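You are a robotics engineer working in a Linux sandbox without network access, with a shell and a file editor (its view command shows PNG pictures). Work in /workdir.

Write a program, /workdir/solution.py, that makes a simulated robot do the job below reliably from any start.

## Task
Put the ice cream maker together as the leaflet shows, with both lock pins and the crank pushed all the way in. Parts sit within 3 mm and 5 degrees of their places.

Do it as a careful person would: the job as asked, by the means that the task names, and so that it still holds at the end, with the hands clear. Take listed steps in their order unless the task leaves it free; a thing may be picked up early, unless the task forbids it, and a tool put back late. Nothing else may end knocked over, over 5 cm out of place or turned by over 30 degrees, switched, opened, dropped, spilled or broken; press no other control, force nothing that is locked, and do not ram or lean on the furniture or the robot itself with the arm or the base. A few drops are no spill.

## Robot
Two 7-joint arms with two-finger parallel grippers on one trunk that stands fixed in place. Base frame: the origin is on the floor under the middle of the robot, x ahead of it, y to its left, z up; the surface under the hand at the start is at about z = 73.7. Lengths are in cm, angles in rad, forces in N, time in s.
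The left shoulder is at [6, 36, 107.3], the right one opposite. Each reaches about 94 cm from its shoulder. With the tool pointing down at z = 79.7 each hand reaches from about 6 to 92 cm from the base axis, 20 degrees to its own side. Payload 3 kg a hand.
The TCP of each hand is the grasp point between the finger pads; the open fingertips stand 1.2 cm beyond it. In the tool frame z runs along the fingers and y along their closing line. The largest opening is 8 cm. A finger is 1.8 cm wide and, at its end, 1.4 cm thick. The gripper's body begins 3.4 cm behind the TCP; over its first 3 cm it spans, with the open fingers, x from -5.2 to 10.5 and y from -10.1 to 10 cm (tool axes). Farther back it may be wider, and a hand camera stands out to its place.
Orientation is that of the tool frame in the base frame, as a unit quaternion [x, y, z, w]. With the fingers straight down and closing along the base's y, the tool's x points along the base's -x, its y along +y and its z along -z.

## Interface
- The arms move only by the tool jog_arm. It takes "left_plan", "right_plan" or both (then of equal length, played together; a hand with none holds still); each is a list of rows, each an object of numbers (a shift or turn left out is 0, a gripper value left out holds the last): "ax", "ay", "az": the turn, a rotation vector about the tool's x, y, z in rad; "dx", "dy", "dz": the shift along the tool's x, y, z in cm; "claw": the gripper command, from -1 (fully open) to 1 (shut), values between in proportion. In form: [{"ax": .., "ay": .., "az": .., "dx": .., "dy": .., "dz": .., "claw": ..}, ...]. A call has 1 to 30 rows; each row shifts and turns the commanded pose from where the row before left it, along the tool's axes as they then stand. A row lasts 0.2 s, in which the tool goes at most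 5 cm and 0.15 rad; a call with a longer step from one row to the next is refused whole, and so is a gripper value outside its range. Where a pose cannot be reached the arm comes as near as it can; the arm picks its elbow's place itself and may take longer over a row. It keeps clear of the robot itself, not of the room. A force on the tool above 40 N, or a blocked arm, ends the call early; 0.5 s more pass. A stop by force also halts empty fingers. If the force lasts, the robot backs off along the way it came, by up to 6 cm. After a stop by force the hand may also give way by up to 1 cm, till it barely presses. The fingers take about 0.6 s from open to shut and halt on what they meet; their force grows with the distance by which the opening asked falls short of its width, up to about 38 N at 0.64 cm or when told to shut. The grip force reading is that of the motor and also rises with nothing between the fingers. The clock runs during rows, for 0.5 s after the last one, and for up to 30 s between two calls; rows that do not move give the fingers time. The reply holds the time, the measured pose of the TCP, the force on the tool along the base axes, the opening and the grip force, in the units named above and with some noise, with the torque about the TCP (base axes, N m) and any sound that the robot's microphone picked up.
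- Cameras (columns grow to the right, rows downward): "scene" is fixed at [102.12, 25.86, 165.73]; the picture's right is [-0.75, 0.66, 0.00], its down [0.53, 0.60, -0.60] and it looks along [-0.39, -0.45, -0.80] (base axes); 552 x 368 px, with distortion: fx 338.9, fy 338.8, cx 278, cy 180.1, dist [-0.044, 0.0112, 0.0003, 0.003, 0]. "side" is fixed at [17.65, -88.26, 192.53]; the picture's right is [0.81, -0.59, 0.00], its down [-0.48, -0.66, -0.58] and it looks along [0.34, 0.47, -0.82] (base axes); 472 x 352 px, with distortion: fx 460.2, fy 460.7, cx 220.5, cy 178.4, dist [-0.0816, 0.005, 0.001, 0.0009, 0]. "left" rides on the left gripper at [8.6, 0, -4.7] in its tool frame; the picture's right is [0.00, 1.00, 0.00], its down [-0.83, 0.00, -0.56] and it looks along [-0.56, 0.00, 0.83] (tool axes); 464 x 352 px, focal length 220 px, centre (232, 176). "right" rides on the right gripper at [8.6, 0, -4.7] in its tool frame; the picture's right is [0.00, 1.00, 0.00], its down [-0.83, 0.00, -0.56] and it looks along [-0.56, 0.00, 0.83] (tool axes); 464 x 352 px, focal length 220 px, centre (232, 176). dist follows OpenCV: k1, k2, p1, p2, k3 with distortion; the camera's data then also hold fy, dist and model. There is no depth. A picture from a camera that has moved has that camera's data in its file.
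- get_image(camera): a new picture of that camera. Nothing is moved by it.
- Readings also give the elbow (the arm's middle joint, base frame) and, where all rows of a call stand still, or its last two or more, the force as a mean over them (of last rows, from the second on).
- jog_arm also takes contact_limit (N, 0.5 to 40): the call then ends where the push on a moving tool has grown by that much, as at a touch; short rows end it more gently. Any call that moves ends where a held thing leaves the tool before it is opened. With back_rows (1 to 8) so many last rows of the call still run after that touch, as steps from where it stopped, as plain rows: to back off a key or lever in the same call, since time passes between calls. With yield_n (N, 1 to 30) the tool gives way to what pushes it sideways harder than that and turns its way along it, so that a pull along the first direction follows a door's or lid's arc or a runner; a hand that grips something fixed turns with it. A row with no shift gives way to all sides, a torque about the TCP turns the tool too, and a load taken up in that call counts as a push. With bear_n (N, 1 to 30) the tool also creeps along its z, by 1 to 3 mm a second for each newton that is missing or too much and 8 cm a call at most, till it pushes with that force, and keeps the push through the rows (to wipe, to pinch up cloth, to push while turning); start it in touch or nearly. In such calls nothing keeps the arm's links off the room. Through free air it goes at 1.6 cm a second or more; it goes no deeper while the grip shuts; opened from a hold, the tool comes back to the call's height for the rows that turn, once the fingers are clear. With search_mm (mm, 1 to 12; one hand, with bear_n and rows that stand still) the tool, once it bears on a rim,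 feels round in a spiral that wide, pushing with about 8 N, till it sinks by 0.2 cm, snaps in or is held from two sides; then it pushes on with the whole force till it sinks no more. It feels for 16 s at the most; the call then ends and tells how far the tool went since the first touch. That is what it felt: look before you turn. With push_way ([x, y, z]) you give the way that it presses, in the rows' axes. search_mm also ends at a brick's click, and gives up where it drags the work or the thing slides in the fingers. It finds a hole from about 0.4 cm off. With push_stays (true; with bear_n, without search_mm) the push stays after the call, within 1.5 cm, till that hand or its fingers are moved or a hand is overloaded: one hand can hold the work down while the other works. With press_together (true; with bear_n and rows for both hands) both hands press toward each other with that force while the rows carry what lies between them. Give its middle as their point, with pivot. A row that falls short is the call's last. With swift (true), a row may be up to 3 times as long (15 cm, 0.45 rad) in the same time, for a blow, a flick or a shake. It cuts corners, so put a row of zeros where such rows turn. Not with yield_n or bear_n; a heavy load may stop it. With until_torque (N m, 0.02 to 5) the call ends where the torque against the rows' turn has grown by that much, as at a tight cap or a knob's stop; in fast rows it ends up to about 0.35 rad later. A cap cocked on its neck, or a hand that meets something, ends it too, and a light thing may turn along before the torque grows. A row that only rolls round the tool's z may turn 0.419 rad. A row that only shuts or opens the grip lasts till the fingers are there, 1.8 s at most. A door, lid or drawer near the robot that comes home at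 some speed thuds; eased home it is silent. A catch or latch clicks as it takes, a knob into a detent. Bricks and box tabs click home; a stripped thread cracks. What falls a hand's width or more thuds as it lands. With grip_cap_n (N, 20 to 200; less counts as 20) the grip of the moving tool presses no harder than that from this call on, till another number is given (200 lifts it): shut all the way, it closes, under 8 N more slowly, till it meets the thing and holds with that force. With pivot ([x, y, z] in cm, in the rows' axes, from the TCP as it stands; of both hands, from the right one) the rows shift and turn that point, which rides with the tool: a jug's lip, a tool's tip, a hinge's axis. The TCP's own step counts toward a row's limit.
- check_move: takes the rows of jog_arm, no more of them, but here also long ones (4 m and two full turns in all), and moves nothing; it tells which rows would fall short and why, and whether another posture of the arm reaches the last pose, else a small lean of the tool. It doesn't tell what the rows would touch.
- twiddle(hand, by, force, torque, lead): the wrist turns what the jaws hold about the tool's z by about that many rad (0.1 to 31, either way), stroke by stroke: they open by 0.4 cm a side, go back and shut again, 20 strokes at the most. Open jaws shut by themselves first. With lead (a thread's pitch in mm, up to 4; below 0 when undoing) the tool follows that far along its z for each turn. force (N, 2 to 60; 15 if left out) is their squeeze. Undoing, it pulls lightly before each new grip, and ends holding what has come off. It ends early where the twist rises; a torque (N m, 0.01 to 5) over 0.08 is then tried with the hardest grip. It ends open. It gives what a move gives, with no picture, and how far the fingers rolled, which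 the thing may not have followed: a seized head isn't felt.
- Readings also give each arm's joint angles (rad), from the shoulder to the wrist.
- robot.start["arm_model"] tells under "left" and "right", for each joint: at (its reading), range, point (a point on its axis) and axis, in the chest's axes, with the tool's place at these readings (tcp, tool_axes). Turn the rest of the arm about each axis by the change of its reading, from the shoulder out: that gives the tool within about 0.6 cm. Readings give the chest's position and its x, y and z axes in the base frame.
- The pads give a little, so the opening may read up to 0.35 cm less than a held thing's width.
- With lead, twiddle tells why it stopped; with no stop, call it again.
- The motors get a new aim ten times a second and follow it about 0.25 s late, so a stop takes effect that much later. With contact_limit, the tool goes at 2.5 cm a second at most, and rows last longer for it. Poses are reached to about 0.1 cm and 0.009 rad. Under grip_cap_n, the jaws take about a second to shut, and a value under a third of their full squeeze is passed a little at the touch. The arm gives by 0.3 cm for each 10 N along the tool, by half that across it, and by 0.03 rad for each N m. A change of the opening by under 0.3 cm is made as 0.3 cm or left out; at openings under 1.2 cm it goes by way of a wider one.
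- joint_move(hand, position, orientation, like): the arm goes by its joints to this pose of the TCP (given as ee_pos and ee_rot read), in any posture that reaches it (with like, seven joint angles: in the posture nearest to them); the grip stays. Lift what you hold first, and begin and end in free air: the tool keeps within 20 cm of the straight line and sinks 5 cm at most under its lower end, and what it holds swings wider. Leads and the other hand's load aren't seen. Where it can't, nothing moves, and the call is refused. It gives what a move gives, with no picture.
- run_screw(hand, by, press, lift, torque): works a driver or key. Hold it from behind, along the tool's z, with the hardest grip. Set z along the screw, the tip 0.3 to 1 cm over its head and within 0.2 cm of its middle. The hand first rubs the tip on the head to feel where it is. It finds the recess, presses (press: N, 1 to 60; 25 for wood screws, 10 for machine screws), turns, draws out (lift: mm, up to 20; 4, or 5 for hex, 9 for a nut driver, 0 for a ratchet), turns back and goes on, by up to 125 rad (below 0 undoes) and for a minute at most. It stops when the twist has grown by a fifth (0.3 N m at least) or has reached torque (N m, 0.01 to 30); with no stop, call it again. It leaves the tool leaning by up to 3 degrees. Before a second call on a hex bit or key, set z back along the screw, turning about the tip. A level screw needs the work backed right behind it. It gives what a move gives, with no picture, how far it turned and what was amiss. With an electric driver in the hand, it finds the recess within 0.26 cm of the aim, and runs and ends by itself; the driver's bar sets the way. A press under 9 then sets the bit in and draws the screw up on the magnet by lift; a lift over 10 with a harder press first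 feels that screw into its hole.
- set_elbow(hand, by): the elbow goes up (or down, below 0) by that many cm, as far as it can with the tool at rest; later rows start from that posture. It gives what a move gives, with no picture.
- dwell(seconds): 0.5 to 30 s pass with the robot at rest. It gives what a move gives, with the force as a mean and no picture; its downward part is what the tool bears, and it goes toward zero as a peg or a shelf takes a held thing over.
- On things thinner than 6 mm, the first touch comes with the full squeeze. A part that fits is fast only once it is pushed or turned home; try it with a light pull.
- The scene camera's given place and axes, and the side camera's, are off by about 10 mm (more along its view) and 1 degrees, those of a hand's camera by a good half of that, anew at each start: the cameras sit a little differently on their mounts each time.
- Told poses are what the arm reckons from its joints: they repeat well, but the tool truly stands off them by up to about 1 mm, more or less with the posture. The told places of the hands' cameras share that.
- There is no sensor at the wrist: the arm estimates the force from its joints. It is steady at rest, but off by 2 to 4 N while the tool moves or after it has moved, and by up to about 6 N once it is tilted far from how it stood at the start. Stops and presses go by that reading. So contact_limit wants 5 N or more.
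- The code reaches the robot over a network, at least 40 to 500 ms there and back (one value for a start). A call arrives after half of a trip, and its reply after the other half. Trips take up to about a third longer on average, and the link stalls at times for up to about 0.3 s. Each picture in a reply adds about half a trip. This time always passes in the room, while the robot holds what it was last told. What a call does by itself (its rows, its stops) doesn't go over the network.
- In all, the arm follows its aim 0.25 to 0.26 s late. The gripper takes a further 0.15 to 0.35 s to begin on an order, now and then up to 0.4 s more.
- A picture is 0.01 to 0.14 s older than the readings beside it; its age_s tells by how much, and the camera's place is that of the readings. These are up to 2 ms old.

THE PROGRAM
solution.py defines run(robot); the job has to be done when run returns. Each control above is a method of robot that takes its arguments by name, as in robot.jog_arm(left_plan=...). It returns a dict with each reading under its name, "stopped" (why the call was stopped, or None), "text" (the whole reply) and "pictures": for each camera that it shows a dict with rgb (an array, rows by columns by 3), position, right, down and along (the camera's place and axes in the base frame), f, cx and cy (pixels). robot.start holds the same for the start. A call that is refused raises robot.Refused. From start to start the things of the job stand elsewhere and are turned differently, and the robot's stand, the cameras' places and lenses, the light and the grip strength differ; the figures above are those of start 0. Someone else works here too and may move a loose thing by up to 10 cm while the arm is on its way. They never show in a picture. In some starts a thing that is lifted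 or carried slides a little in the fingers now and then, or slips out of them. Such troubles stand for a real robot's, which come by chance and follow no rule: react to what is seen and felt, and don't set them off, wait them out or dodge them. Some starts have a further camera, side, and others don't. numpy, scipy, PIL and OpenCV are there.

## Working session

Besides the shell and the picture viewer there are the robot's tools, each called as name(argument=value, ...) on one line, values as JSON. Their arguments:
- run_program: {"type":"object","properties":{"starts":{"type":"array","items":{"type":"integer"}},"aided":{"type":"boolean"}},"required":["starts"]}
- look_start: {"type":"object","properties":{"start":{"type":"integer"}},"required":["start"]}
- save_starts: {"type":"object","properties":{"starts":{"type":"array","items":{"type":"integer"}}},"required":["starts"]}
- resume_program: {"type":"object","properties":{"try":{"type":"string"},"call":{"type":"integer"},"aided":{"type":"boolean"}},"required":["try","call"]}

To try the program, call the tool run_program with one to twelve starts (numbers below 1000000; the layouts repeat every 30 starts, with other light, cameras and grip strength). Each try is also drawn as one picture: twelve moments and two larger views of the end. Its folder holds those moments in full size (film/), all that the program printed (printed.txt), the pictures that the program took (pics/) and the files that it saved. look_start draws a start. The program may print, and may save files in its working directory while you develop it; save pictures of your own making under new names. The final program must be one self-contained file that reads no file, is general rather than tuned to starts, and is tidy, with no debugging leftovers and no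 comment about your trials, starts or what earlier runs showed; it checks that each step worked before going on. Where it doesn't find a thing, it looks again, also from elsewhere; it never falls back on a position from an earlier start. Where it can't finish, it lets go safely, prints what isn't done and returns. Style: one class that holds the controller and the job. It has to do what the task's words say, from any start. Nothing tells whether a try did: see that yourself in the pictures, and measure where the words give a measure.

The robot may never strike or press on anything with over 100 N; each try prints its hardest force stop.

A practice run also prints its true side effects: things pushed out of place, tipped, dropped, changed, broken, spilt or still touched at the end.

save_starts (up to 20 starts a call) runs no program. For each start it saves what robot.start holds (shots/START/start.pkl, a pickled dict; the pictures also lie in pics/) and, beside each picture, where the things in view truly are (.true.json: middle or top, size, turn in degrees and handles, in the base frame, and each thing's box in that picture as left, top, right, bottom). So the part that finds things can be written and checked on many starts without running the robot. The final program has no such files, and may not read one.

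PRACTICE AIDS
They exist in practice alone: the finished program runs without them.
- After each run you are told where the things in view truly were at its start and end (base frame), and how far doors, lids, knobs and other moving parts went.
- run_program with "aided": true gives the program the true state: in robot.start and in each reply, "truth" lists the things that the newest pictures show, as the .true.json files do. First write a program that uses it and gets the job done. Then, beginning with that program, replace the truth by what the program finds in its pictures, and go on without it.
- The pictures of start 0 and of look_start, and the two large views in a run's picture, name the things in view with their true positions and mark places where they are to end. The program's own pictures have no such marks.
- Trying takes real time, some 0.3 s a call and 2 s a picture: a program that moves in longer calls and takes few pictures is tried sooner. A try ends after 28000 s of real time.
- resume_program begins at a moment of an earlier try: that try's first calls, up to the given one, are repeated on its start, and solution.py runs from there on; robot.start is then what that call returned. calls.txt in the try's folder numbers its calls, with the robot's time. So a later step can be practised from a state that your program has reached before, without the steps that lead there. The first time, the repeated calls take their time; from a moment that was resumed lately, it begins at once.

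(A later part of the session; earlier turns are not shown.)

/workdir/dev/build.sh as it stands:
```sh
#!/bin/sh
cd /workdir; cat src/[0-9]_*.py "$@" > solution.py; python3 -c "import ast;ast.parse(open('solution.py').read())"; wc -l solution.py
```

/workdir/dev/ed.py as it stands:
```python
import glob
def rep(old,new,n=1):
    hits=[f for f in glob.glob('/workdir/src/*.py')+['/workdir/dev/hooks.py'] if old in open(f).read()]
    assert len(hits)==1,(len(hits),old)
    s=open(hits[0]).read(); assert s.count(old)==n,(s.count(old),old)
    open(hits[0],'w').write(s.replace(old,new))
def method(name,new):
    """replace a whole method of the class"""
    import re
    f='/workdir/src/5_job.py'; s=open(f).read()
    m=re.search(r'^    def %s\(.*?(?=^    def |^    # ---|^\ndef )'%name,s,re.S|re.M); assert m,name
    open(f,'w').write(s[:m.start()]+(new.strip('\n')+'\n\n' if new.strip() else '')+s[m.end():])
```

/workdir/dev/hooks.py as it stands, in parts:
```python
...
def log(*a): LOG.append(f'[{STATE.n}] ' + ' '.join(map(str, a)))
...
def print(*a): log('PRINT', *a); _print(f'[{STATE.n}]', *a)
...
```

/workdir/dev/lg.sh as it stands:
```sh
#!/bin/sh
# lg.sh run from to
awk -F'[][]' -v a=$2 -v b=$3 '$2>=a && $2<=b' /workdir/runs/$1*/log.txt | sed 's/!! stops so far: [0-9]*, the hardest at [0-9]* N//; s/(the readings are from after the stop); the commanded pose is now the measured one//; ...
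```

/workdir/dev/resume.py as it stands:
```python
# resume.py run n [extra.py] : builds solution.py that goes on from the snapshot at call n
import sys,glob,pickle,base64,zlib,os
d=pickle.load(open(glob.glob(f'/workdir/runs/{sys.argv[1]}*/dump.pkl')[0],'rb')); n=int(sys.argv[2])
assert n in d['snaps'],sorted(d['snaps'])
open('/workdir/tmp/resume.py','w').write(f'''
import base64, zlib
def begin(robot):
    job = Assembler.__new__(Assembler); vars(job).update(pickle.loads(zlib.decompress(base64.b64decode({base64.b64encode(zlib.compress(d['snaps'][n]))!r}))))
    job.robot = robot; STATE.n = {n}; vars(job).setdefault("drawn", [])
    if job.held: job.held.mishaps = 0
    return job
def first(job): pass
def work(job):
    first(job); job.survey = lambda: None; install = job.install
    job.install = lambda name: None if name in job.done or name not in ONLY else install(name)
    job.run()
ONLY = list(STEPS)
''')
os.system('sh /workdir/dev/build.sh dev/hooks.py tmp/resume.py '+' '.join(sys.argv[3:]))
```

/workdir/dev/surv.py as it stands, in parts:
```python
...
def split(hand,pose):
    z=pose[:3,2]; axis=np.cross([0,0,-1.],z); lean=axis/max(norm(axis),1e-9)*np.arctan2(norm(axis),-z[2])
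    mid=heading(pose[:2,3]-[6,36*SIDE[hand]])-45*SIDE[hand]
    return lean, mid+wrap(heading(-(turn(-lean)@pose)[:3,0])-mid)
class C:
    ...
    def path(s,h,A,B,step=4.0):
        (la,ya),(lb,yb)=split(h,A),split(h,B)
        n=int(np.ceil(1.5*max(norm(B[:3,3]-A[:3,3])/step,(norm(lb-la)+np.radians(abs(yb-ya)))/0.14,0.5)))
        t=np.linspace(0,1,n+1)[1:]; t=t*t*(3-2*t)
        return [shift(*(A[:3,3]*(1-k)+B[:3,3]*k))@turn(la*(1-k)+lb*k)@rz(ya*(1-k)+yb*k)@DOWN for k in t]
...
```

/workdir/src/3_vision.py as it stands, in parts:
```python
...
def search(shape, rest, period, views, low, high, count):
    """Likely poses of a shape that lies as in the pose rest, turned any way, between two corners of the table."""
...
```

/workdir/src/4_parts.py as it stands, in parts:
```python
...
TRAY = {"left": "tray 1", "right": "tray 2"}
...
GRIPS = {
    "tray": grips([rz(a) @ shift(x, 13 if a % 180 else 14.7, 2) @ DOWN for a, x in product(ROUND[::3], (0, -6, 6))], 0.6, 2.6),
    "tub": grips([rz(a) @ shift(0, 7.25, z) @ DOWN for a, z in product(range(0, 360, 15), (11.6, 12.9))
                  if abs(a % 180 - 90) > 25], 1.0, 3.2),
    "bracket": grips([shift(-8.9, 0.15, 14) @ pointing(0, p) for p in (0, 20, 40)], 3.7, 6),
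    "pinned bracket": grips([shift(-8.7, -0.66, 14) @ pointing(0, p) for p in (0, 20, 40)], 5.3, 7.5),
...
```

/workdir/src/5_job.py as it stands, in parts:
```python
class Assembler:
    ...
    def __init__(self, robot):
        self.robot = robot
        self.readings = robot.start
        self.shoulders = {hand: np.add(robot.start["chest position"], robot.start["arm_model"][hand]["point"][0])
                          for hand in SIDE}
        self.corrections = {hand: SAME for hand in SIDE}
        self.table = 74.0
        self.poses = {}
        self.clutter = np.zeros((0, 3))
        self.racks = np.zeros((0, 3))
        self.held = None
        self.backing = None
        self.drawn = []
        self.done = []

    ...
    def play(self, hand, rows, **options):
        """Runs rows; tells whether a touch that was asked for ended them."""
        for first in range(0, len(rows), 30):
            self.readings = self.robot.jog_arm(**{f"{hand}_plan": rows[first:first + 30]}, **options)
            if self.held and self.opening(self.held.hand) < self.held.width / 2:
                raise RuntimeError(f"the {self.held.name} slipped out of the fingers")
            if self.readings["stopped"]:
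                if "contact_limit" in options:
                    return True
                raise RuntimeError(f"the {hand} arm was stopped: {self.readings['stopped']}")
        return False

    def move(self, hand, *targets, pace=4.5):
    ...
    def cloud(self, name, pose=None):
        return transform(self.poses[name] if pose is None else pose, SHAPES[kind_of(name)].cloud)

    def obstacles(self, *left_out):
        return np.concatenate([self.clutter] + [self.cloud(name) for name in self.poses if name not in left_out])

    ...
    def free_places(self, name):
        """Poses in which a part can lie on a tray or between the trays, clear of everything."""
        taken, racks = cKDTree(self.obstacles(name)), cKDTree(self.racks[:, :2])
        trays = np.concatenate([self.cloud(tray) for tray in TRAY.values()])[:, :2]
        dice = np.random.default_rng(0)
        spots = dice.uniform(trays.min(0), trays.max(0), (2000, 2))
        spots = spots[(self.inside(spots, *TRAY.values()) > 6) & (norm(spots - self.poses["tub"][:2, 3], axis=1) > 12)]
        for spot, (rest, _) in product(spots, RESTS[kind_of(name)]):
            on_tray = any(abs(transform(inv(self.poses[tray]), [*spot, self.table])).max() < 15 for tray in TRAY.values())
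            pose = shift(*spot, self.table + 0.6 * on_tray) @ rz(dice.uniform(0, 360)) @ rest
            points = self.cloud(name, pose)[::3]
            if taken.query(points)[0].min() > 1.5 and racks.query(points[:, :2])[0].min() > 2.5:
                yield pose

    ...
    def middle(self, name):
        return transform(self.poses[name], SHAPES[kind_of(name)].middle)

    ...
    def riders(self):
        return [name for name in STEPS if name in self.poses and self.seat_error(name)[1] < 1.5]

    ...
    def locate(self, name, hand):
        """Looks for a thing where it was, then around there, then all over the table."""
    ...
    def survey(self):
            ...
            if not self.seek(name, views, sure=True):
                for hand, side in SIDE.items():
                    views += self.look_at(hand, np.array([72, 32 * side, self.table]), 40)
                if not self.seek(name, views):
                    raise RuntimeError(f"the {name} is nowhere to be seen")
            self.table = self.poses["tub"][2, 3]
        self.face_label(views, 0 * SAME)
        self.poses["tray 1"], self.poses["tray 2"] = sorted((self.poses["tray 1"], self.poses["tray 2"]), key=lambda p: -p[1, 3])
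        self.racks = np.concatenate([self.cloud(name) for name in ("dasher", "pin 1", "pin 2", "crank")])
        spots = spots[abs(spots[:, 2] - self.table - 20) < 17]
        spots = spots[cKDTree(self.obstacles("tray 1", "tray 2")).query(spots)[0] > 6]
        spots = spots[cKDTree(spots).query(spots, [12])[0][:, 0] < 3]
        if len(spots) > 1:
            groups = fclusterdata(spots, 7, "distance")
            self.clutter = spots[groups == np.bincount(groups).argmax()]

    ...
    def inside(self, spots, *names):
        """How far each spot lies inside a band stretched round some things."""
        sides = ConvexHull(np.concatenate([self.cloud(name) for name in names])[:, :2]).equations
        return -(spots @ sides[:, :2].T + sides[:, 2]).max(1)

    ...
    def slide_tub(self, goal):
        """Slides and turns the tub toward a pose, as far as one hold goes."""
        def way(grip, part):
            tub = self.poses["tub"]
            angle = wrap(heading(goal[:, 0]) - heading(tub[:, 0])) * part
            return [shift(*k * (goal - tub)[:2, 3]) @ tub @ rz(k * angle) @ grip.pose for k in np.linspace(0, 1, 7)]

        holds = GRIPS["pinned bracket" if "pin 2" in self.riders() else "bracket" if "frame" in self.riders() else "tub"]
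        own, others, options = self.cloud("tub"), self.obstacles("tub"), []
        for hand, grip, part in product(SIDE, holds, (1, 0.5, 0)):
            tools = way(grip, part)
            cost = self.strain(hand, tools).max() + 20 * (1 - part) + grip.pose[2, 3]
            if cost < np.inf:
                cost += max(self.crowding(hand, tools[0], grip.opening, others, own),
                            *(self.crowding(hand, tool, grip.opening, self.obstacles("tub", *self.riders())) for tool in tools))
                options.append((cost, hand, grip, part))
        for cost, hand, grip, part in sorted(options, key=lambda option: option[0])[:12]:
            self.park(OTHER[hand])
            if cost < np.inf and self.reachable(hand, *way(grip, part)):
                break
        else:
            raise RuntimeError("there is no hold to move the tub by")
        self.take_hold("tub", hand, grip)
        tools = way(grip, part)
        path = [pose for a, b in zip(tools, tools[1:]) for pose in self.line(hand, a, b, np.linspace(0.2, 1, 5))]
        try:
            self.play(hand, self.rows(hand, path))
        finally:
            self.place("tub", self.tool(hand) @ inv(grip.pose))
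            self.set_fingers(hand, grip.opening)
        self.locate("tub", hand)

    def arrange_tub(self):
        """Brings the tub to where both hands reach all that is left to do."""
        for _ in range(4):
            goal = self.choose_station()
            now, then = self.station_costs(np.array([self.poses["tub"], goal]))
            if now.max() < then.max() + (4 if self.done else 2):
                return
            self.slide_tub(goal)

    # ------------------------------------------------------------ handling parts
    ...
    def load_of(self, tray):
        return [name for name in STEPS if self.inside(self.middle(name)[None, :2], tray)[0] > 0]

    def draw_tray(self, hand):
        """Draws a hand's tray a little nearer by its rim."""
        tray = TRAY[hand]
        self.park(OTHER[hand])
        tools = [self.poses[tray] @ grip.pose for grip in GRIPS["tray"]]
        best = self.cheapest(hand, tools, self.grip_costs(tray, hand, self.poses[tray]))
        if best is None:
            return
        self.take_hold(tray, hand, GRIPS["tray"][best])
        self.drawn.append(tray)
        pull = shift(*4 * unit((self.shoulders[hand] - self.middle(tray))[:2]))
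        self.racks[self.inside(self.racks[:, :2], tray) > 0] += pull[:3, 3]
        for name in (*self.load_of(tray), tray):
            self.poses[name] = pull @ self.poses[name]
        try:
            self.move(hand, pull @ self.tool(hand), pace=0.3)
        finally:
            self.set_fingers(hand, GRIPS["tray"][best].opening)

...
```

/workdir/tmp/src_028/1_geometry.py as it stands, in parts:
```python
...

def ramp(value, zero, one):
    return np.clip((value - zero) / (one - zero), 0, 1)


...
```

```bash
cd /workdir && sh dev/lg.sh 036_start260 196 222 230
```

```text
[196] . r locate>look_at>travel>move 14 t 427.4 [ 80.45 -26.32 98.26] F [-0. -0. 1.] w 7.99 0.0 j 0.6 
[197] refit ok frame n=1 v=2 share 0.51 moved 0.09 err [ 0.13 0.11 -0.05] yaw -0.2 tilt 2.6/2
[197] grip frame right None
[198] . r pick>park>travel>move 17 t 432.5 [ 38.1 -42.13 112.1 ] F [0. 1. 1.] w 7.99 0.1 j 0.4 
[199] UNWIND right [-0.691, -0.815, 0.408, 2.599, 0.297, 1.321, -0.48] [-0.262, -0.745, 0.065, 2.611, 0.038, 1.272, -0.23] []
[199] grip frame left None
[201] . r pick>draw_tray>take_hold>set_fingers 1 t 436.7 [ 38.06 -42.16 112.09] F [0. 0. 2.] w 2.56 0.0 j 0.1 
[202] . r pick>draw_tray>take_hold>travel>move 23 t 442.1 [ 71.01 -23.29 97.04] F [-2. -0. 0.] w 2.56 0.1 j 0.2 
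[203] refit ok tray n=1 v=1 share 0.60 moved 0.13 err [ 0.19 0. -0.27] yaw -179.8 tilt 0.9/0
[204] . r pick>draw_tray>take_hold>move 6 t 444.7 [ 71.03 -23.34 80.08] F [0. 1. 1.] w 2.56 0.1 j 0.1 
[205] refit ok tray n=1 v=1 share 0.51 moved 0.09 err [ 0.11 -0.01 -0.28] yaw -179.7 tilt 0.9/0
[206] . r pick>draw_tray>take_hold>settle>move 1 t 446.2 [ 71.03 -23.33 80.11] F [-0. 0. 1.] w 2.56 0.1 j 0.1 
[207] . r pick>draw_tray>take_hold>settle 1 t 447.3 [ 70.92 -23.47 80.01] F [ 0. -0. 1.] w 2.56 0.1 j 0.1 
[208] . r pick>draw_tray>take_hold>settle 1 t 448.3 [ 71.01 -23.35 80.03] F [-0. 0. 1.] w 2.56 0.1 j 0.1 
[209] . r pick>draw_tray>take_hold>creep 15 t 452.1 [ 70.97 -23.38 76.02] F [-1. 1. 0.] w 2.56 0.1 j 0.1 {'cl': 7} 
[210] . r pick>draw_tray>take_hold>set_fingers 1 t 453.5 [ 71. -23.36 76.11] F [-2. 1. 0.] w 0.56 39.3 j 0.1 
[211] . r pick>draw_tray>move 21 t 458.6 [ 67.2 -24.54 76.14] F [ 2. 0. -0.] w 0.56 38.4 j 0.1 
[212] . r pick>draw_tray>set_fingers 1 t 460.0 [ 67.1 -24.55 76.12] F [-0. -0. -1.] w 2.56 0.1 j 0.1 
[212] PRINT frame: no hand could get at the frame
[214] . l <lambda>>recover>move 1 t 462.8 [ 37.97 41.96 112.01] F [ 0. 2. -0.] w 5.15 0.1 j 0.2 
[215] . r <lambda>>recover>move 16 t 466.9 [ 67.13 -24.52 97.15] F [-0. -1. 1.] w 2.56 0.1 j 0.2 
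[216] . r recover>park>travel>move 23 t 472.3 [ 37.96 -41.78 112.02] F [ 0. -0. -1.] w 2.56 0.0 j 0.1 
[217] . r locate>look_at>travel>move 21 t 477.3 [ 59.4 10.76 101.48] F [ 0. -0. 2.] w 2.56 0.1 j 0.6 
[219] . r locate>look_at>travel>move 12 t 481.0 [ 63.96 5.04 101.49] F [-1. -1. 2.] w 2.56 0.0 j 0.7 
[220] refit ok tub n=1 v=2 share 0.45 moved 0.13 err [ 0.14 0.09 -0.17] yaw 0.4 tilt 0.0/0
[220] ATTEMPT frame t=481.0
[220] SLIDE [67.84 12.79] -42 -> [64.84 11.29] -40 [0. 2.6 1.6 0.4 0.4 1.6 1.4 0.4 0.4 1.4 0. 0.4 0.5 0.6 0. ]
[221] . r slide_tub>park>travel>move 20 t 489.4 [ 37.93 -42.03 111.98] F [ 0. 2. -0.] w 2.56 0.0 j 0.3 
[221] PRINT frame: there is no hold to move the tub by
```

View /workdir/runs/036_start260/film.png

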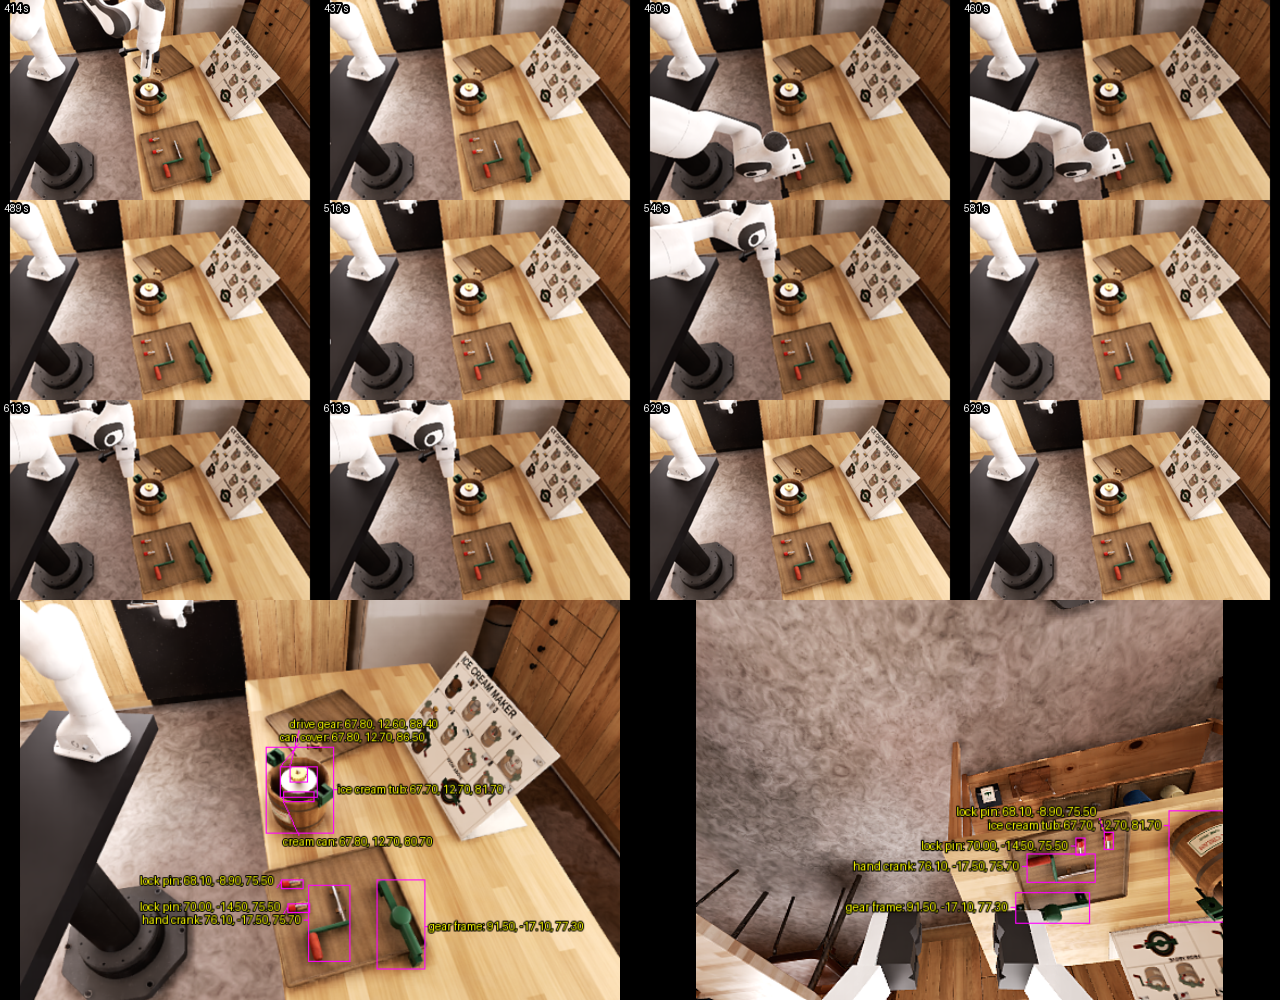

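```bash
cd /workdir && cat > tmp/e.py <<'E'
import sys; sys.path.insert(0,'dev')
from ed import *
method('inside','')
rep('''def ramp(value, zero, one):''','''def inside(cloud, spots):
    """Seen from above, how far each spot lies inside a band stretched round a cloud of points."""
    sides = ConvexHull(cloud[:, :2]).equations
    return -(spots[..., :2] @ sides[:, :2].T + sides[:, 2]).max(-1)


def ramp(value, zero, one):''')
rep('''        trays = np.concatenate([self.cloud(tray) for tray in TRAY.values()])[:, :2]
''','')
rep('dice.uniform(trays.min(0), trays.max(0), (2000, 2))','dice.uniform(self.ground.min(0), self.ground.max(0), (2000, 2))')
rep('self.inside(spots, *TRAY.values())','inside(self.ground, spots)',2)
rep('self.inside(self.middle(name)[None, :2], tray)[0] > 0','inside(self.cloud(tray), self.middle(name)) > 0')
rep('self.inside(self.racks[:, :2], tray) > 0','inside(self.cloud(tray), self.racks) > 0')
rep('''        self.racks = np.zeros((0, 3))
''','''        self.ground = np.zeros((0, 2))
        self.racks = np.zeros((0, 3))
''')
rep('''        self.racks = np.concatenate(''','''        self.ground = np.concatenate([self.cloud(tray) for tray in TRAY.values()])[:, :2]
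        self.racks = np.concatenate(''')
rep('''        holds = GRIPS["pinned bracket" if "pin 2" in self.riders() else "bracket" if "frame" in self.riders() else "tub"]
        own, others, options = self.cloud("tub"), self.obstacles("tub"), []
''','''        riders, own, others, options = self.riders(), self.cloud("tub"), self.obstacles("tub"), []
        holds = [] if "frame" in riders else GRIPS["tub"]
        if riders:
            holds = holds + GRIPS["pinned bracket" if "pin 2" in riders else "bracket"]
''')
rep('self.obstacles("tub", *self.riders())) for tool in tools))','self.obstacles("tub", *riders)) for tool in tools))')
rep('''            raise RuntimeError("there is no hold to move the tub by")
''','''            return False
''')
rep('''        self.locate("tub", hand)

''','''        self.locate("tub", hand)
        return True

''')
rep('"""Slides and turns the tub toward a pose, as far as one hold goes."""','"""Slides and turns the tub toward a pose, as far as one hold goes; tells whether there was a hold."""')
rep('''            if now.max() < then.max() + (4 if self.done else 2):
                return
            self.slide_tub(goal)
''','''            if now.max() < then.max() + (4 if self.done else 2) or not self.slide_tub(goal):
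                return
''')
E
python3 tmp/e.py && cat > tmp/x.py <<'E'
E
python3 dev/resume.py 034_start260 192 tmp/x.py
```

```text
1592 solution.py
```

resume_program(try="034_start260", call=192, aided=true)

```text
start 260: the program ran to its end; ended at 415 s after 0 calls; force stops 0; side effects: none; picture: runs/037_start260/film.png
truly, at the start (base frame, cm): ice cream tub middle [83.5, 16.2, 81.7], turned 123.0 degrees; cream can middle [60.7, 46.8, 80.1], turned 68.0 degrees; dasher middle [70.5, 37.4, 81.8], turned -55.0 degrees; can cover middle [71.8, 56.0, 75.9], turned -137.0 degrees; drive gear middle [82.4, 45.7, 75.3], turned -55.0 degrees; gear frame middle [93.5, -16.3, 77.3], turned -81.0 degrees; lock pin middle [71.7, -7.7, 75.5], turned -71.0 degrees; lock pin middle [73.6, -13.4, 75.5], turned -71.0 degrees; hand crank middle [79.8, -16.3, 75.7], turned -71.0 degrees; can tray middle [73.0, 47.0, 75.5], turned -55.0 degrees; gear tray middle [82.7, -12.9, 74.8], turned -71.0 degrees
truly, at the end (base frame, cm): ice cream tub middle [67.7, 12.7, 81.7], turned -42.0 degrees; cream can middle [67.8, 12.7, 80.7], turned 55.0 degrees; dasher middle [67.8, 12.7, 82.8], turned -132.0 degrees; can cover middle [67.8, 12.7, 86.5], turned -176.0 degrees; drive gear middle [67.8, 12.6, 88.4], turned -97.0 degrees; gear frame middle [93.5, -16.3, 77.3], turned -81.0 degrees; lock pin middle [71.7, -7.7, 75.5], turned -71.0 degrees; lock pin middle [73.6, -13.4, 75.5], turned -71.0 degrees; hand crank middle [79.8, -16.3, 75.7], turned -71.0 degrees; gear tray middle [82.7, -12.9, 74.8], turned -71.0 degrees; can tray middle [73.0, 47.0, 75.5], turned -55.0 degrees
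- 0.1))
                   ^^^^^^^^^^^
AttributeError: 'Assembler' object has no attribute 'ground'

cpu 0 pics 0 done 4 MB 107
```

```bash
cd /workdir && sed -i 's/vars(job).setdefault("drawn", \[\])/vars(job).setdefault("drawn", []); vars(job).setdefault("ground", np.concatenate([job.cloud(t) for t in TRAY.values()])[:, :2])/' dev/resume.py && sed -i "s/^    return j$/    j.ground=np.concatenate([j.cloud(t) for t in TRAY.values()])[:, :2]; return j/" dev/plan.py && python3 dev/resume.py 034_start260 192 tmp/x.py
```

```text
1592 solution.py
```

resume_program(try="034_start260", call=192, aided=true)

```text
start 260: the program ran to its end; ended at 1374 s after 415 calls; force stops 0; side effects: none; picture: runs/038_start260/film.png
truly, at the start (base frame, cm): ice cream tub middle [83.5, 16.2, 81.7], turned 123.0 degrees; cream can middle [60.7, 46.8, 80.1], turned 68.0 degrees; dasher middle [70.5, 37.4, 81.8], turned -55.0 degrees; can cover middle [71.8, 56.0, 75.9], turned -137.0 degrees; drive gear middle [82.4, 45.7, 75.3], turned -55.0 degrees; gear frame middle [93.5, -16.3, 77.3], turned -81.0 degrees; lock pin middle [71.7, -7.7, 75.5], turned -71.0 degrees; lock pin middle [73.6, -13.4, 75.5], turned -71.0 degrees; hand crank middle [79.8, -16.3, 75.7], turned -71.0 degrees; can tray middle [73.0, 47.0, 75.5], turned -55.0 degrees; gear tray middle [82.7, -12.9, 74.8], turned -71.0 degrees
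truly, at the end (base frame, cm): ice cream tub middle [67.4, 12.2, 81.7], turned -45.0 degrees; cream can middle [67.3, 12.3, 80.7], turned 51.0 degrees; can cover middle [67.3, 12.2, 86.5], turned -179.0 degrees; drive gear middle [67.4, 12.2, 88.4], turned -117.0 degrees; gear frame middle [67.3, 12.3, 89.8], turned -45.0 degrees; lock pin middle [72.4, 5.9, 88.0], turned -45.0 degrees; lock pin middle [60.9, 17.3, 88.0], turned -44.0 degrees; hand crank middle [74.0, 5.6, 87.3], turned -44.0 degrees
[211] frame: no hand could get at the frame
[251] frame: the frame does not go in
[274] frame: the frame does not go in
[329] frame: the frame does not go in
[349] frame: the frame does not go in
END can [-0.1 -0. -1. ] 0; cov [-0.1 -0.1 4.8] 0; gea [0. 0. 6.7] 0; fra [-0.1 -0.  8.1] 0; pin [8. -0.9 6.3] 23; pin [-8.2 -1.  6.3] 13; cra [9.3 -0.  5.6] 89
cpu 122 pics 94 done 8 MB 332
```

```bash
cd /workdir && grep -E "ATTEMPT|SLIDE|INSPECT|PRINT|SETDOWN|HANDOVER|grip |held |refit|lower_in>feel|release short" runs/038_start260/log.txt | awk -F'[][]' '$2>210 && $2<420' | cut -c1-260 | tr -s ' '
```

```text
[211] PRINT frame: no hand could get at the frame
[219] refit ok tub n=1 v=2 share 0.45 moved 0.14 err [ 0.15 0.08 -0.2 ] yaw 0.3 tilt 0.0/0
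[219] ATTEMPT frame t=479.6
[223] refit FAIL frame n=1 v=2 share 0.14 moved 0.46 err [-1.27 -0.36 0.05] yaw -11.1 tilt 3.9/2
[223] refit ok frame n=32 v=2 share 0.55 moved 0.32 err [ 0.1 0.07 -0.04] yaw -0.2 tilt 3.1/2
[227] refit ok frame n=1 v=2 share 0.51 moved 0.09 err [ 0.15 0.06 -0.1 ] yaw 0.2 tilt 3.7/2
[228] grip frame right [ 3.6 -0.26 4.65] lean [ 15. -28. 0.] roll 56 strain 11.4
[231] refit ok frame n=1 v=1 share 0.46 moved 0.07 err [ 0.14 0.13 -0.07] yaw 0.4 tilt 3.7/2
[233] refit ok frame n=1 v=1 share 0.36 moved 0.07 err [ 0.14 0.2 -0.12] yaw 0.3 tilt 3.3/2
[240] held frame n=49 v=1 share 0.51 moved 0.34 err [-0.05 -0.04 -0.17] yaw 0.8 tilt 10.6/11 inhand [-3.47 1.35 4.71] short 9.6 askew 14
[243] held frame n=1 v=1 share 0.43 moved 0.22 err [ 0.19 0.09 -0.12] yaw -1.0 tilt 0.8/2 inhand [-3.41 1.29 4.92] short 9.1 askew 1
[245] held frame n=1 v=1 share 0.43 moved 0.22 err [ 0.21 0.25 -0.04] yaw -2.0 tilt 1.9/2 inhand [-3.52 1.13 5.04] short 6.6 askew 2
[245] refit ok tub n=1 v=2 share 0.36 moved 0.14 err [ 0.06 -0.01 -0.13] yaw 0.0 tilt 0.0/0
[247] held frame n=1 v=1 share 0.39 moved 0.07 err [ 0.27 0.19 -0.09] yaw -1.6 tilt 0.6/4 inhand [-3.44 1.12 5.05] short 3.1 askew 1
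[250] . r lower_in>feel 19 t 542.9 [70.26 10.17 94.16] F [ 1. -0. -1.] w 1.87 39.1 j 0.8 {'contact_limit': 9} !! stopped in row 7 (right hand): the force on the tool changed by as much as was asked; the commanded pose now lies on the row's line, as far alo
[251] . r <lambda>>lower_in>feel_round 10 t 547.6 [70.51 10.37 93.17] F [ 0. -1. -3.] w 1.87 38.6 j 0.8 {'bear_n': 12, 'search_mm': 5, 'push_way': [0.022121933634199106, 0.2645212064363807, 0.9641261076216774]} !! the right tool went since the first touch:
[251] PRINT frame: the frame does not go in
[259] refit ok tub n=1 v=2 share 0.41 moved 0.04 err [ 0.07 -0.01 -0.16] yaw 0.3 tilt 0.0/0
[259] ATTEMPT frame t=565.0
[263] held frame n=1 v=1 share 0.45 moved 0.10 err [ 0.26 0.27 -0.12] yaw -1.8 tilt 1.7/6 inhand [-3.5 1.15 4.97] short 8.9 askew 2
[265] held frame n=1 v=1 share 0.45 moved 0.22 err [ 0.32 0.41 -0.2 ] yaw -2.3 tilt 0.3/5 inhand [-3.4 1.13 5.17] short 6.5 askew 0
[265] refit ok tub n=1 v=2 share 0.37 moved 0.03 err [ 0.09 -0.02 -0.15] yaw -0.1 tilt 0.0/0
[267] held frame n=1 v=1 share 0.39 moved 0.24 err [0.23 0.21 0.04] yaw -1.7 tilt 2.5/6 inhand [-3.23 1.09 5.33] short 3.1 askew 3
[273] . r lower_in>feel 19 t 587.0 [70.18 10.02 94.28] F [-1. -0. -1.] w 1.87 39.0 j 0.9 {'contact_limit': 9} !! stopped in row 7 (right hand): the force on the tool changed by as much as was asked; the commanded pose now lies on the row's line, as far alo
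[274] . r <lambda>>lower_in>feel_round 10 t 591.4 [70.43 10.11 93.56] F [ 1. -1. -2.] w 1.87 39.2 j 0.9 {'bear_n': 12, 'search_mm': 5, 'push_way': [0.07082315687479085, 0.30987978043822456, 0.9481342743123712]} !! the right tool went since the first touch:
[274] PRINT frame: the frame does not go in
[282] refit ok tub n=1 v=2 share 0.40 moved 0.06 err [ 0.09 0.01 -0.19] yaw 0.3 tilt 0.0/0
[282] ATTEMPT frame t=608.8
[283] SETDOWN
[286] held frame n=1 v=1 share 0.44 moved 0.25 err [ 0.38 -0.03 -0.12] yaw -2.3 tilt 2.0/5 inhand [-3.37 1.2 5.15] short -7.0 askew 2
[290] release short -12.09
[300] refit ok tub n=1 v=2 share 0.41 moved 0.06 err [ 0.12 0.07 -0.17] yaw 0.3 tilt 0.0/0
[300] ATTEMPT frame t=653.4
[304] refit ok frame n=1 v=2 share 0.56 moved 0.49 err [-0.02 0.04 -0.06] yaw 0.3 tilt 0.2/0
[305] grip frame right [ 3.6 -0.26 4.65] lean [ -2. -30. 0.] roll 25 strain 1.6
[308] refit ok frame n=1 v=1 share 0.48 moved 0.09 err [ 0.06 0.01 -0.08] yaw -0.1 tilt 0.2/0
[310] refit ok frame n=1 v=1 share 0.45 moved 0.11 err [-0. -0.06 -0.06] yaw -0.1 tilt 0.3/0
[318] held frame n=50 v=1 share 0.47 moved 0.27 err [-0.03 -0.05 -0. ] yaw -0.0 tilt 9.3/9 inhand [-3.8 0.96 4.91] short 9.0 askew 14
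[321] held frame n=1 v=1 share 0.45 moved 0.29 err [ 0.25 0.19 -0.07] yaw -1.1 tilt 1.9/5 inhand [-3.56 1.11 4.91] short 9.0 askew 2
[323] held frame n=1 v=1 share 0.46 moved 0.07 err [ 0.23 0.25 -0.06] yaw -2.0 tilt 0.5/4 inhand [-3.6 1.07 4.88] short 6.8 askew 1
[323] refit ok tub n=1 v=2 share 0.38 moved 0.13 err [ 0.08 -0.02 -0.08] yaw -0.1 tilt 0.0/0
[325] held frame n=1 v=1 share 0.47 moved 0.07 err [ 0.17 0.16 -0.13] yaw -1.7 tilt 0.6/4 inhand [-3.57 1.1 4.93] short 3.1 askew 1
[328] . r lower_in>feel 19 t 700.7 [70.35 10.1 94. ] F [ 2. 2. -2.] w 1.87 38.8 j 1.1 {'contact_limit': 9} !! stopped in row 8 (right hand): the force on the tool changed by as much as was asked; the commanded pose now lies on the row's line, as far alo
[329] . r <lambda>>lower_in>feel_round 10 t 705.5 [70.64 10.2 93.4 ] F [-1. -0. -2.] w 1.87 39.0 j 1.1 {'bear_n': 12, 'search_mm': 5, 'push_way': [0.015460165878862037, 0.2935751933520487, 0.9558109588821972]} !! the right tool went since the first touch:
[329] PRINT frame: the frame does not go in
[337] refit ok tub n=1 v=2 share 0.39 moved 0.09 err [ 0.09 0.06 -0.17] yaw -0.0 tilt 0.0/0
[337] ATTEMPT frame t=722.9
[341] held frame n=1 v=1 share 0.43 moved 0.13 err [ 0.19 0.14 -0.08] yaw -0.8 tilt 1.7/5 inhand [-3.57 1.23 4.91] short 8.8 askew 2
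[343] held frame n=1 v=1 share 0.42 moved 0.07 err [ 0.27 0.23 -0.09] yaw -1.5 tilt 0.6/4 inhand [-3.58 1.21 4.85] short 6.8 askew 1
[343] refit ok tub n=1 v=2 share 0.37 moved 0.07 err [ 0.07 0.04 -0.1 ] yaw -0.5 tilt 0.0/0
[345] held frame n=1 v=1 share 0.46 moved 0.18 err [ 0.24 0.18 -0.07] yaw -1.2 tilt 1.6/3 inhand [-3.54 1.12 4.99] short 3.1 askew 2
[348] . r lower_in>feel 19 t 742.1 [70.29 10.07 94.2 ] F [-1. -1. -1.] w 1.87 38.8 j 1.0 {'contact_limit': 9} !! stopped in row 8 (right hand): the force on the tool changed by as much as was asked; the commanded pose now lies on the row's line, as far alo
[349] . r <lambda>>lower_in>feel_round 10 t 749.8 [70.41 10.27 92.58] F [-1. -1. -1.] w 1.87 39.2 j 1.1 {'bear_n': 12, 'search_mm': 5, 'push_way': [0.012229986180976163, 0.28337504390366913, 0.9589311820618864]} !! the right tool went since the first touch
[349] PRINT frame: the frame does not go in
[357] refit ok tub n=1 v=2 share 0.41 moved 0.10 err [ 0.12 0.06 -0.19] yaw -0.2 tilt 0.0/0
[357] ATTEMPT frame t=767.4
[358] SETDOWN
[361] held frame n=1 v=1 share 0.41 moved 0.08 err [ 0.34 0.15 -0.05] yaw -1.7 tilt 0.5/5 inhand [-3.55 1.05 4.95] short -7.1 askew 0
[364] release short -12.06
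[375] refit ok tub n=1 v=2 share 0.43 moved 0.09 err [ 0.11 0.15 -0.16] yaw -0.3 tilt 0.0/0
[375] ATTEMPT frame t=816.5
[379] refit ok frame n=1 v=2 share 0.55 moved 0.54 err [ 0.01 0.09 -0.08] yaw 0.7 tilt 1.8/2
[380] grip frame right [0. 0. 3.4] lean [18. -6. 0.] roll 8 strain 4.5
[383] refit ok frame n=1 v=1 share 0.45 moved 0.05 err [ 0.05 0.07 -0.1 ] yaw 0.9 tilt 1.8/2
[385] refit ok frame n=1 v=1 share 0.47 moved 0.14 err [-0.04 0.01 -0.03] yaw -0.6 tilt 2.6/2
[392] held frame n=1 v=1 share 0.62 moved 0.07 err [-0.05 0.02 -0.05] yaw -0.1 tilt 2.0/2 inhand [1.16 0.04 3.18] short 9.3 askew 2
[395] held frame n=26 v=1 share 0.67 moved 0.49 err [ 0.08 0.12 -0.09] yaw -0.3 tilt 2.7/1 inhand [1.18 0.03 3.17] short 8.0 askew 1
[397] held frame n=1 v=1 share 0.43 moved 0.02 err [0.03 0.03 0.07] yaw -0.3 tilt 0.9/0 inhand [1.19 0.05 3.18] short 7.8 askew 1
[397] refit ok tub n=1 v=2 share 0.33 moved 0.13 err [ 0.04 0.06 -0.1 ] yaw -0.7 tilt 0.0/0
[399] held frame n=1 v=1 share 0.39 moved 0.09 err [ 0.15 -0.08 0.1 ] yaw 0.0 tilt 1.9/1 inhand [1.17 0.01 3.1 ] short 3.2 askew 2
[405] . r lower_in>feel 19 t 864.3 [67.78 12.48 91.47] F [-1. -0. -1.] w 4.1 39.1 j 0.8 {'contact_limit': 9} !! stopped in row 11 (right hand): the force on the tool changed by as much as was asked; the commanded pose now lies on the row's line, as far alo
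[406] . r <lambda>>lower_in>feel_round 10 t 882.9 [67.17 11.95 90.16] F [-1. 0. 6.] w 4.1 39.0 j 0.8 {'bear_n': 12, 'search_mm': 5, 'push_way': [0.3254622731136557, -0.0038281914095704417, 0.9455472773638685]} !! the right tool went since the first touch
[406] release short 0.03
[412] refit ok tub n=1 v=2 share 0.39 moved 0.71 err [ 0.17 0.13 -0.2 ] yaw 0.5 tilt 0.0/0
[412] refit ok frame n=3 v=2 share 0.54 moved 0.88 err [-0.06 0.09 -0.06] yaw -0.4 tilt 2.3/0
[412] INSPECT frame True [0.12 0.19 2.27] [ 0.01 -0.08 0.12]
[412] ATTEMPT pin 1 t=896.1
[416] refit ok pin n=1 v=2 share 0.50 moved 0.27 err [ 0.03 0.03 -0. ] yaw -0.4 tilt 1.6/1
[417] grip pin 1 right [ 0. -1.5 0.62] lean [ 3. -11. 0.] roll -51 strain 0.2
```

```bash
cd /workdir/dev && cat show.py && python3 show.py 3 038_start260:240 038_start260:247 038_start260:267 038_start260:325 038_start260:325:raw 038_start260:399
```

```text
# show.py run:n[:kind] ...  overlay of the best fit at call n (last view)
from lib import *
ims=[];ds={}
for a in sys.argv[2:]:
    r,n,*k=a.split(':'); d=ds.get(r) or ds.setdefault(r,load(r))
    fs=[f for f in d.fits if f['n']==int(n) and (not k or f['kind']==k[0])]
    if k and k[0]=='raw':
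        v=view_at(d,int(n)); im=cv2.copyMakeBorder(np.ascontiguousarray(v.rgb[:,2:462,::-1]),0,108,0,0,0); cv2.putText(im,v.name,(3,14),0,0.45,(0,255,255),1); ims.append(im); continue
    f=max(fs,key=lambda f:f['out'][1]); v=d.views[f['views'][int(k[1]) if len(k)>1 else -1]]
    ims.append(overlay(v,[(f['kind'],f['out'][0])],blind=screens_of(f),margin=25))
sheet(ims,int(sys.argv[1]))
```

View /workdir/tmp/a.png

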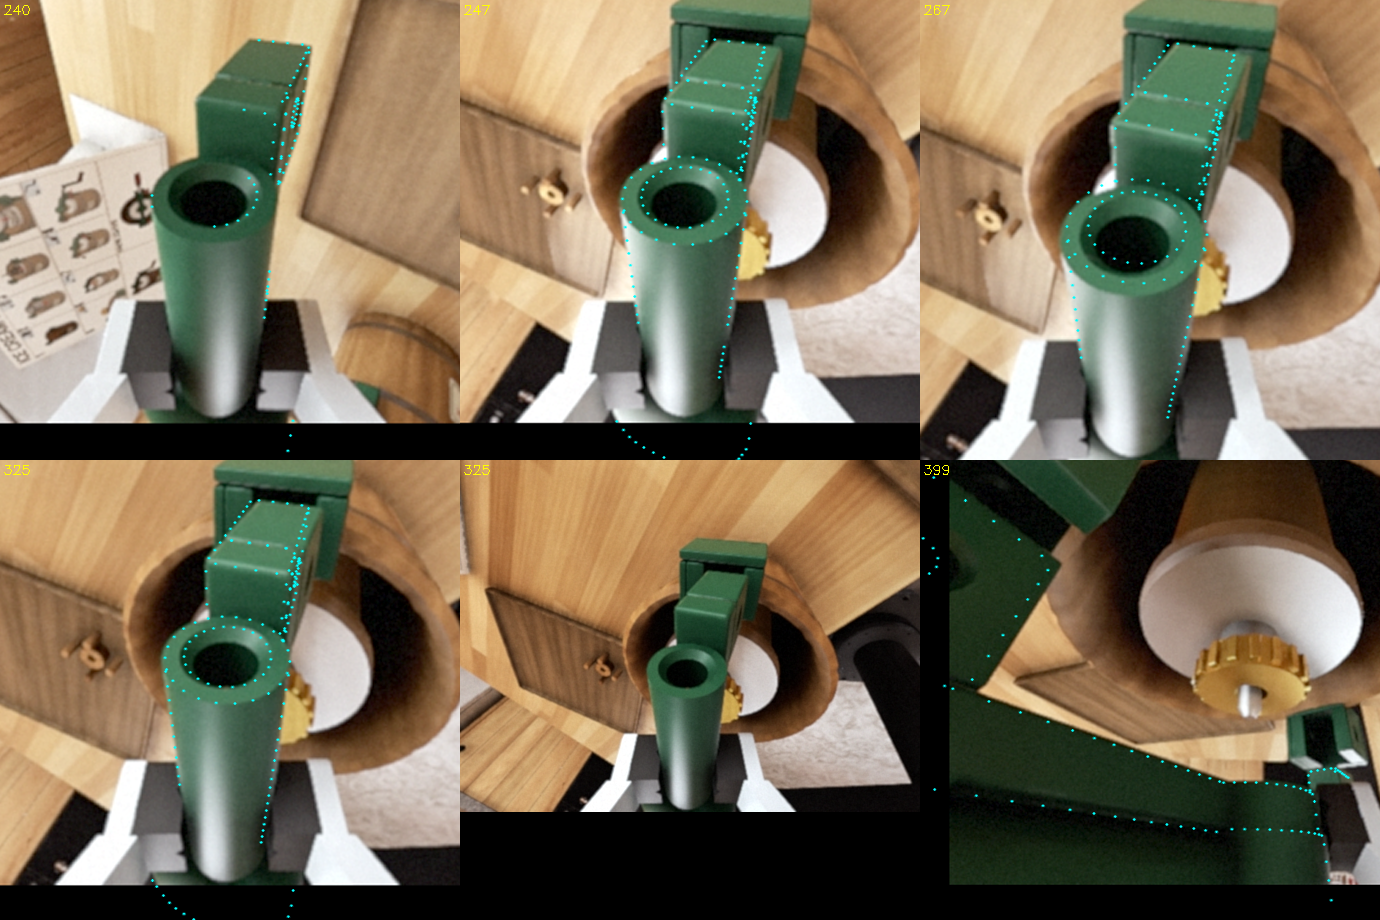

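```bash
cd /workdir && cat > dev/frstat.py <<'E'
import re,glob,sys
part=sys.argv[1]
for f in sorted(sum((glob.glob(f'/workdir/runs/{a}*/log.txt') for a in sys.argv[2:]),[])):
    name=None;out=[];last=''
    for l in open(f):
        l=re.sub(' +',' ',l)
        m=re.search(r'ATTEMPT (.*) t=',l)
        if m: name=m[1]
        if not name or not name.startswith(part): continue
        if m:=re.search(r'grip \S+( \d)? (\w)\w+ (\[.*?\]) lean (\[.*?\]) roll (\S+)',l): out.append(f'| {m[2]}{m[3]}')
        elif m:=re.search(r'held .* share (\S+) .* err (\[.*?\]) yaw (\S+) tilt (\S+)',l): last=f's{m[1]} {m[2]} y{m[3]} t{m[4]}'
        elif 'lower_in>feel_round' in l: out.append('ROUND')
        elif 'lower_in>feel ' in l and last: out.append(last); last=''
        elif m:=re.search(r'PRINT (.*)',l): out.append('P:'+m[1][-14:])
        elif 'SETDOWN' in l: out.append('SD')
        elif m:=re.search(r'INSPECT .* (True|False)',l): out.append(m[1][0])
    if out: print(f.split('/')[3][:3],f.split('/')[3][-3:],*out)
E
python3 dev/frstat.py frame 029 030 031 033 034
```

```text
030 230 | r[ 3.6 -0.29 4.62] s0.51 [-0.01 -0.06 0. ] y-0.5 t1.7/0 T
031 228 | r[5.2 0.19 3.88] s0.47 [ 0.11 0. -0.07] y0.4 t0.1/0 ROUND T
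033 249 | r[0. 0. 3.4] s0.53 [ 0.01 -0.01 0.01] y0.0 t0.5/0 T
033 250 | r[0. 0. 3.4] s0.63 [ 0.02 -0.03 -0.23] y0.3 t2.3/3 T
033 251 | r[6. 0.26 4.65] s0.61 [-0.04 0.12 0.22] y-0.2 t0.1/1 F | r[0. 0. 3.4] s0.68 [0.11 0.05 0.02] y0.7 t0.4/0 T
033 252 | r[0. 0. 3.4] s0.54 [ 0.03 0.08 -0.12] y0.8 t0.2/1 ROUND T
033 253 | r[0. 0. 3.4] s0.48 [-0.1 0.11 -0.19] y0.4 t0.4/0 T
033 254 | r[0. 0. 3.4] s0.56 [-0.06 0.05 -0.08] y0.0 t0.2/1 T
033 255 | r[0. 0. 3.4] s0.58 [-0.03 0.03 -0.01] y0.1 t0.5/2 ROUND T
033 256 | r[0. 0. 3.4] P:r where it was | r[0. 0. 3.4] P:r where it was | r[0. 0. 3.4] P:r where it was | r[0. 0. 3.4] P:r where it was | r[0. 0. 3.4] P:r where it was | r[0. 0. 3.4] P:r where it was | r[0. 0. 3.4] P:r where it was | r[0. 0. 3.4] P:r where it was P:, pin 2, crank
034 256 | r[0. 0. 3.4] s0.40 [-0.01 0.03 -0.05] y0.4 t2.6/1 T
034 257 | r[0. 0. 3.4] s0.54 [0.01 0.03 0. ] y0.4 t1.7/2 F | r[0. 0. 3.4] s0.59 [-0.12 -0.06 -0.06] y0.3 t0.0/1 T
034 258 | r[ 3.6 -0.24 4.67] s0.48 [ 0.19 -0.03 -0. ] y-1.1 t0.8/1 ROUND T
034 259 | r[0. 0. 3.4] s0.57 [ 0.05 -0.03 -0.05] y-0.3 t1.0/1 ROUND T
034 260 P:t at the frame P:t at the frame P:t at the frame P:t at the frame P:t at the frame P:t at the frame P:t at the frame P:t at the frame P:, pin 2, crank
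034 261 | r[0. 0. 3.4] s0.48 [ 0.05 -0.05 -0.04] y0.4 t1.2/1 T
034 262 | r[0. 0. 3.4] s0.65 [ 0.04 -0.04 -0.08] y-0.2 t0.0/0 T
034 263 | r[0. 0. 3.4] s0.63 [-0.08 -0.07 -0.03] y-0.1 t0.3/0 T
```

```bash
cd /workdir/dev && cat heldset.py fr5.py; ls -la ../tmp/*.pkl | head; df -h /workdir | tail -1
```

```text
from lib import *
import re
out=[]
for r in sorted(glob.glob('/workdir/runs/0[1-9]*/dump.pkl')):
    run=r.split('/')[-2]
    if run[:3]<'015': continue
    d=load(run); L=open(r.replace('dump.pkl','log.txt')).read()
    picks=[int(n) for n in re.findall(r'\[(\d+)\]\s+grip ',L)]
    logged={int(n):np.array(p.split(),float) for n,p in re.findall(r'\[(\d+)\]\s+held .*inhand \[([^\]]*)\]',L)}
    widths={int(n):float(w) for n,w in re.findall(r'\[(\d+)\]\s+\. [lr] .*? w ([\d.]+) ',L)}
    g={}
    for f in d.fits:
        if f['by']=='fit_from' or (f['held'] and kind_of(f['held'])==f['kind'] and f['n'] in logged): g.setdefault(f['n'],[]).append(f)
    seqs={}
    for n,fs in g.items():
        v=d.views[fs[0]['views'][0]]; v.blind=v.blind[:2*len(FINGER.triangles)]; v.smooth=None
        old=min(fs,key=lambda f:norm((inv(v.tool)@f['out'][0])[:3,3]-logged[n]))['out']
        seqs.setdefault(max(p for p in picks if p<n),[]).append(dict(n=n,kind=fs[0]['kind'],view=v,start=inv(v.tool)@fs[0]['pose'],old=old,run=run,w=widths[max(k for k in widths if k<n)]))
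    out+=list(seqs.values())
pickle.dump(out,open('/workdir/tmp/held.pkl','wb')); print(len(out),sum(map(len,out)))
from lib import *
import inspect,textwrap
S=pickle.load(open('/workdir/tmp/held.pkl','rb'))
src=open('/workdir/src/5_job.py').read(); src=textwrap.dedent(src[src.index('    def see_held'):src.index("    # ------------------------------------------------------------ the tub's place")])
for sp in sys.argv[1:]:
    exec(src.replace('0.25, 1.5, 3, 2)',f'0.25, {sp})')); R={}
    for seq in S:
        s=seq[0]
        if s['kind']!='frame' or not 4.05<s['w']<4.15 or norm(inv(s['start'])[:2,3])>0.5 or len(seq)<4 or s['run']+str(s['n'])=='028_start232226': continue
        g=inv(s['start']); key=(round(abs(np.degrees(np.arcsin(g[0,1])))),'+' if g[0,0]>0 else '-')
        j=Assembler.__new__(Assembler); j.held=SimpleNamespace(name='frame',hand='left',pose=s['start'],share=0.6,gap=4.1)
        for x in seq[:4]:
            v=SimpleNamespace(**vars(x['view'])); v.smooth=smoothed(v.rgb); j.picture=lambda h:v; j.opening=lambda h:x['w']
            see_held(j); p=v.tool@j.held.pose
        e,tt=versus('frame',p,[v]); R.setdefault(key,[]).append([wrap(heading(p[:,0])-tt['yaw']),abs(between(p[:3,2],UP)-tt['tilt']),norm(e)])
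    print(sp,'rms',np.sqrt((np.concatenate(list(R.values()))**2).mean(0)))
    for k,r in sorted(R.items()): print('   ',k,len(r),np.sqrt((np.array(r)**2).mean(0)))
-rw-r--r-- 1 agent agent     11044 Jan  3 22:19 ../tmp/cal2_006_start0_right.pkl
-rw-r--r-- 1 agent agent     22612 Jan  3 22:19 ../tmp/cal2_006_start23_left.pkl
-rw-r--r-- 1 agent agent     28276 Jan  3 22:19 ../tmp/cal2_011_start0_left.pkl
-rw-r--r-- 1 agent agent     10012 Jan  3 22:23 ../tmp/cal2_011_start0_right.pkl
-rw-r--r-- 1 agent agent      7852 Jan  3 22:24 ../tmp/cal2_011_start121_left.pkl
-rw-r--r-- 1 agent agent     46300 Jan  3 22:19 ../tmp/cal2_011_start121_right.pkl
-rw-r--r-- 1 agent agent     19300 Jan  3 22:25 ../tmp/cal2_011_start122_left.pkl
-rw-r--r-- 1 agent agent     15604 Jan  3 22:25 ../tmp/cal2_011_start122_right.pkl
-rw-r--r-- 1 agent agent     12508 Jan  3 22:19 ../tmp/cal2_011_start125_left.pkl
-rw-r--r-- 1 agent agent     16516 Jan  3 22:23 ../tmp/cal2_011_start125_right.pkl
/dev/vda        252G  8.5G   73G  11% /
```

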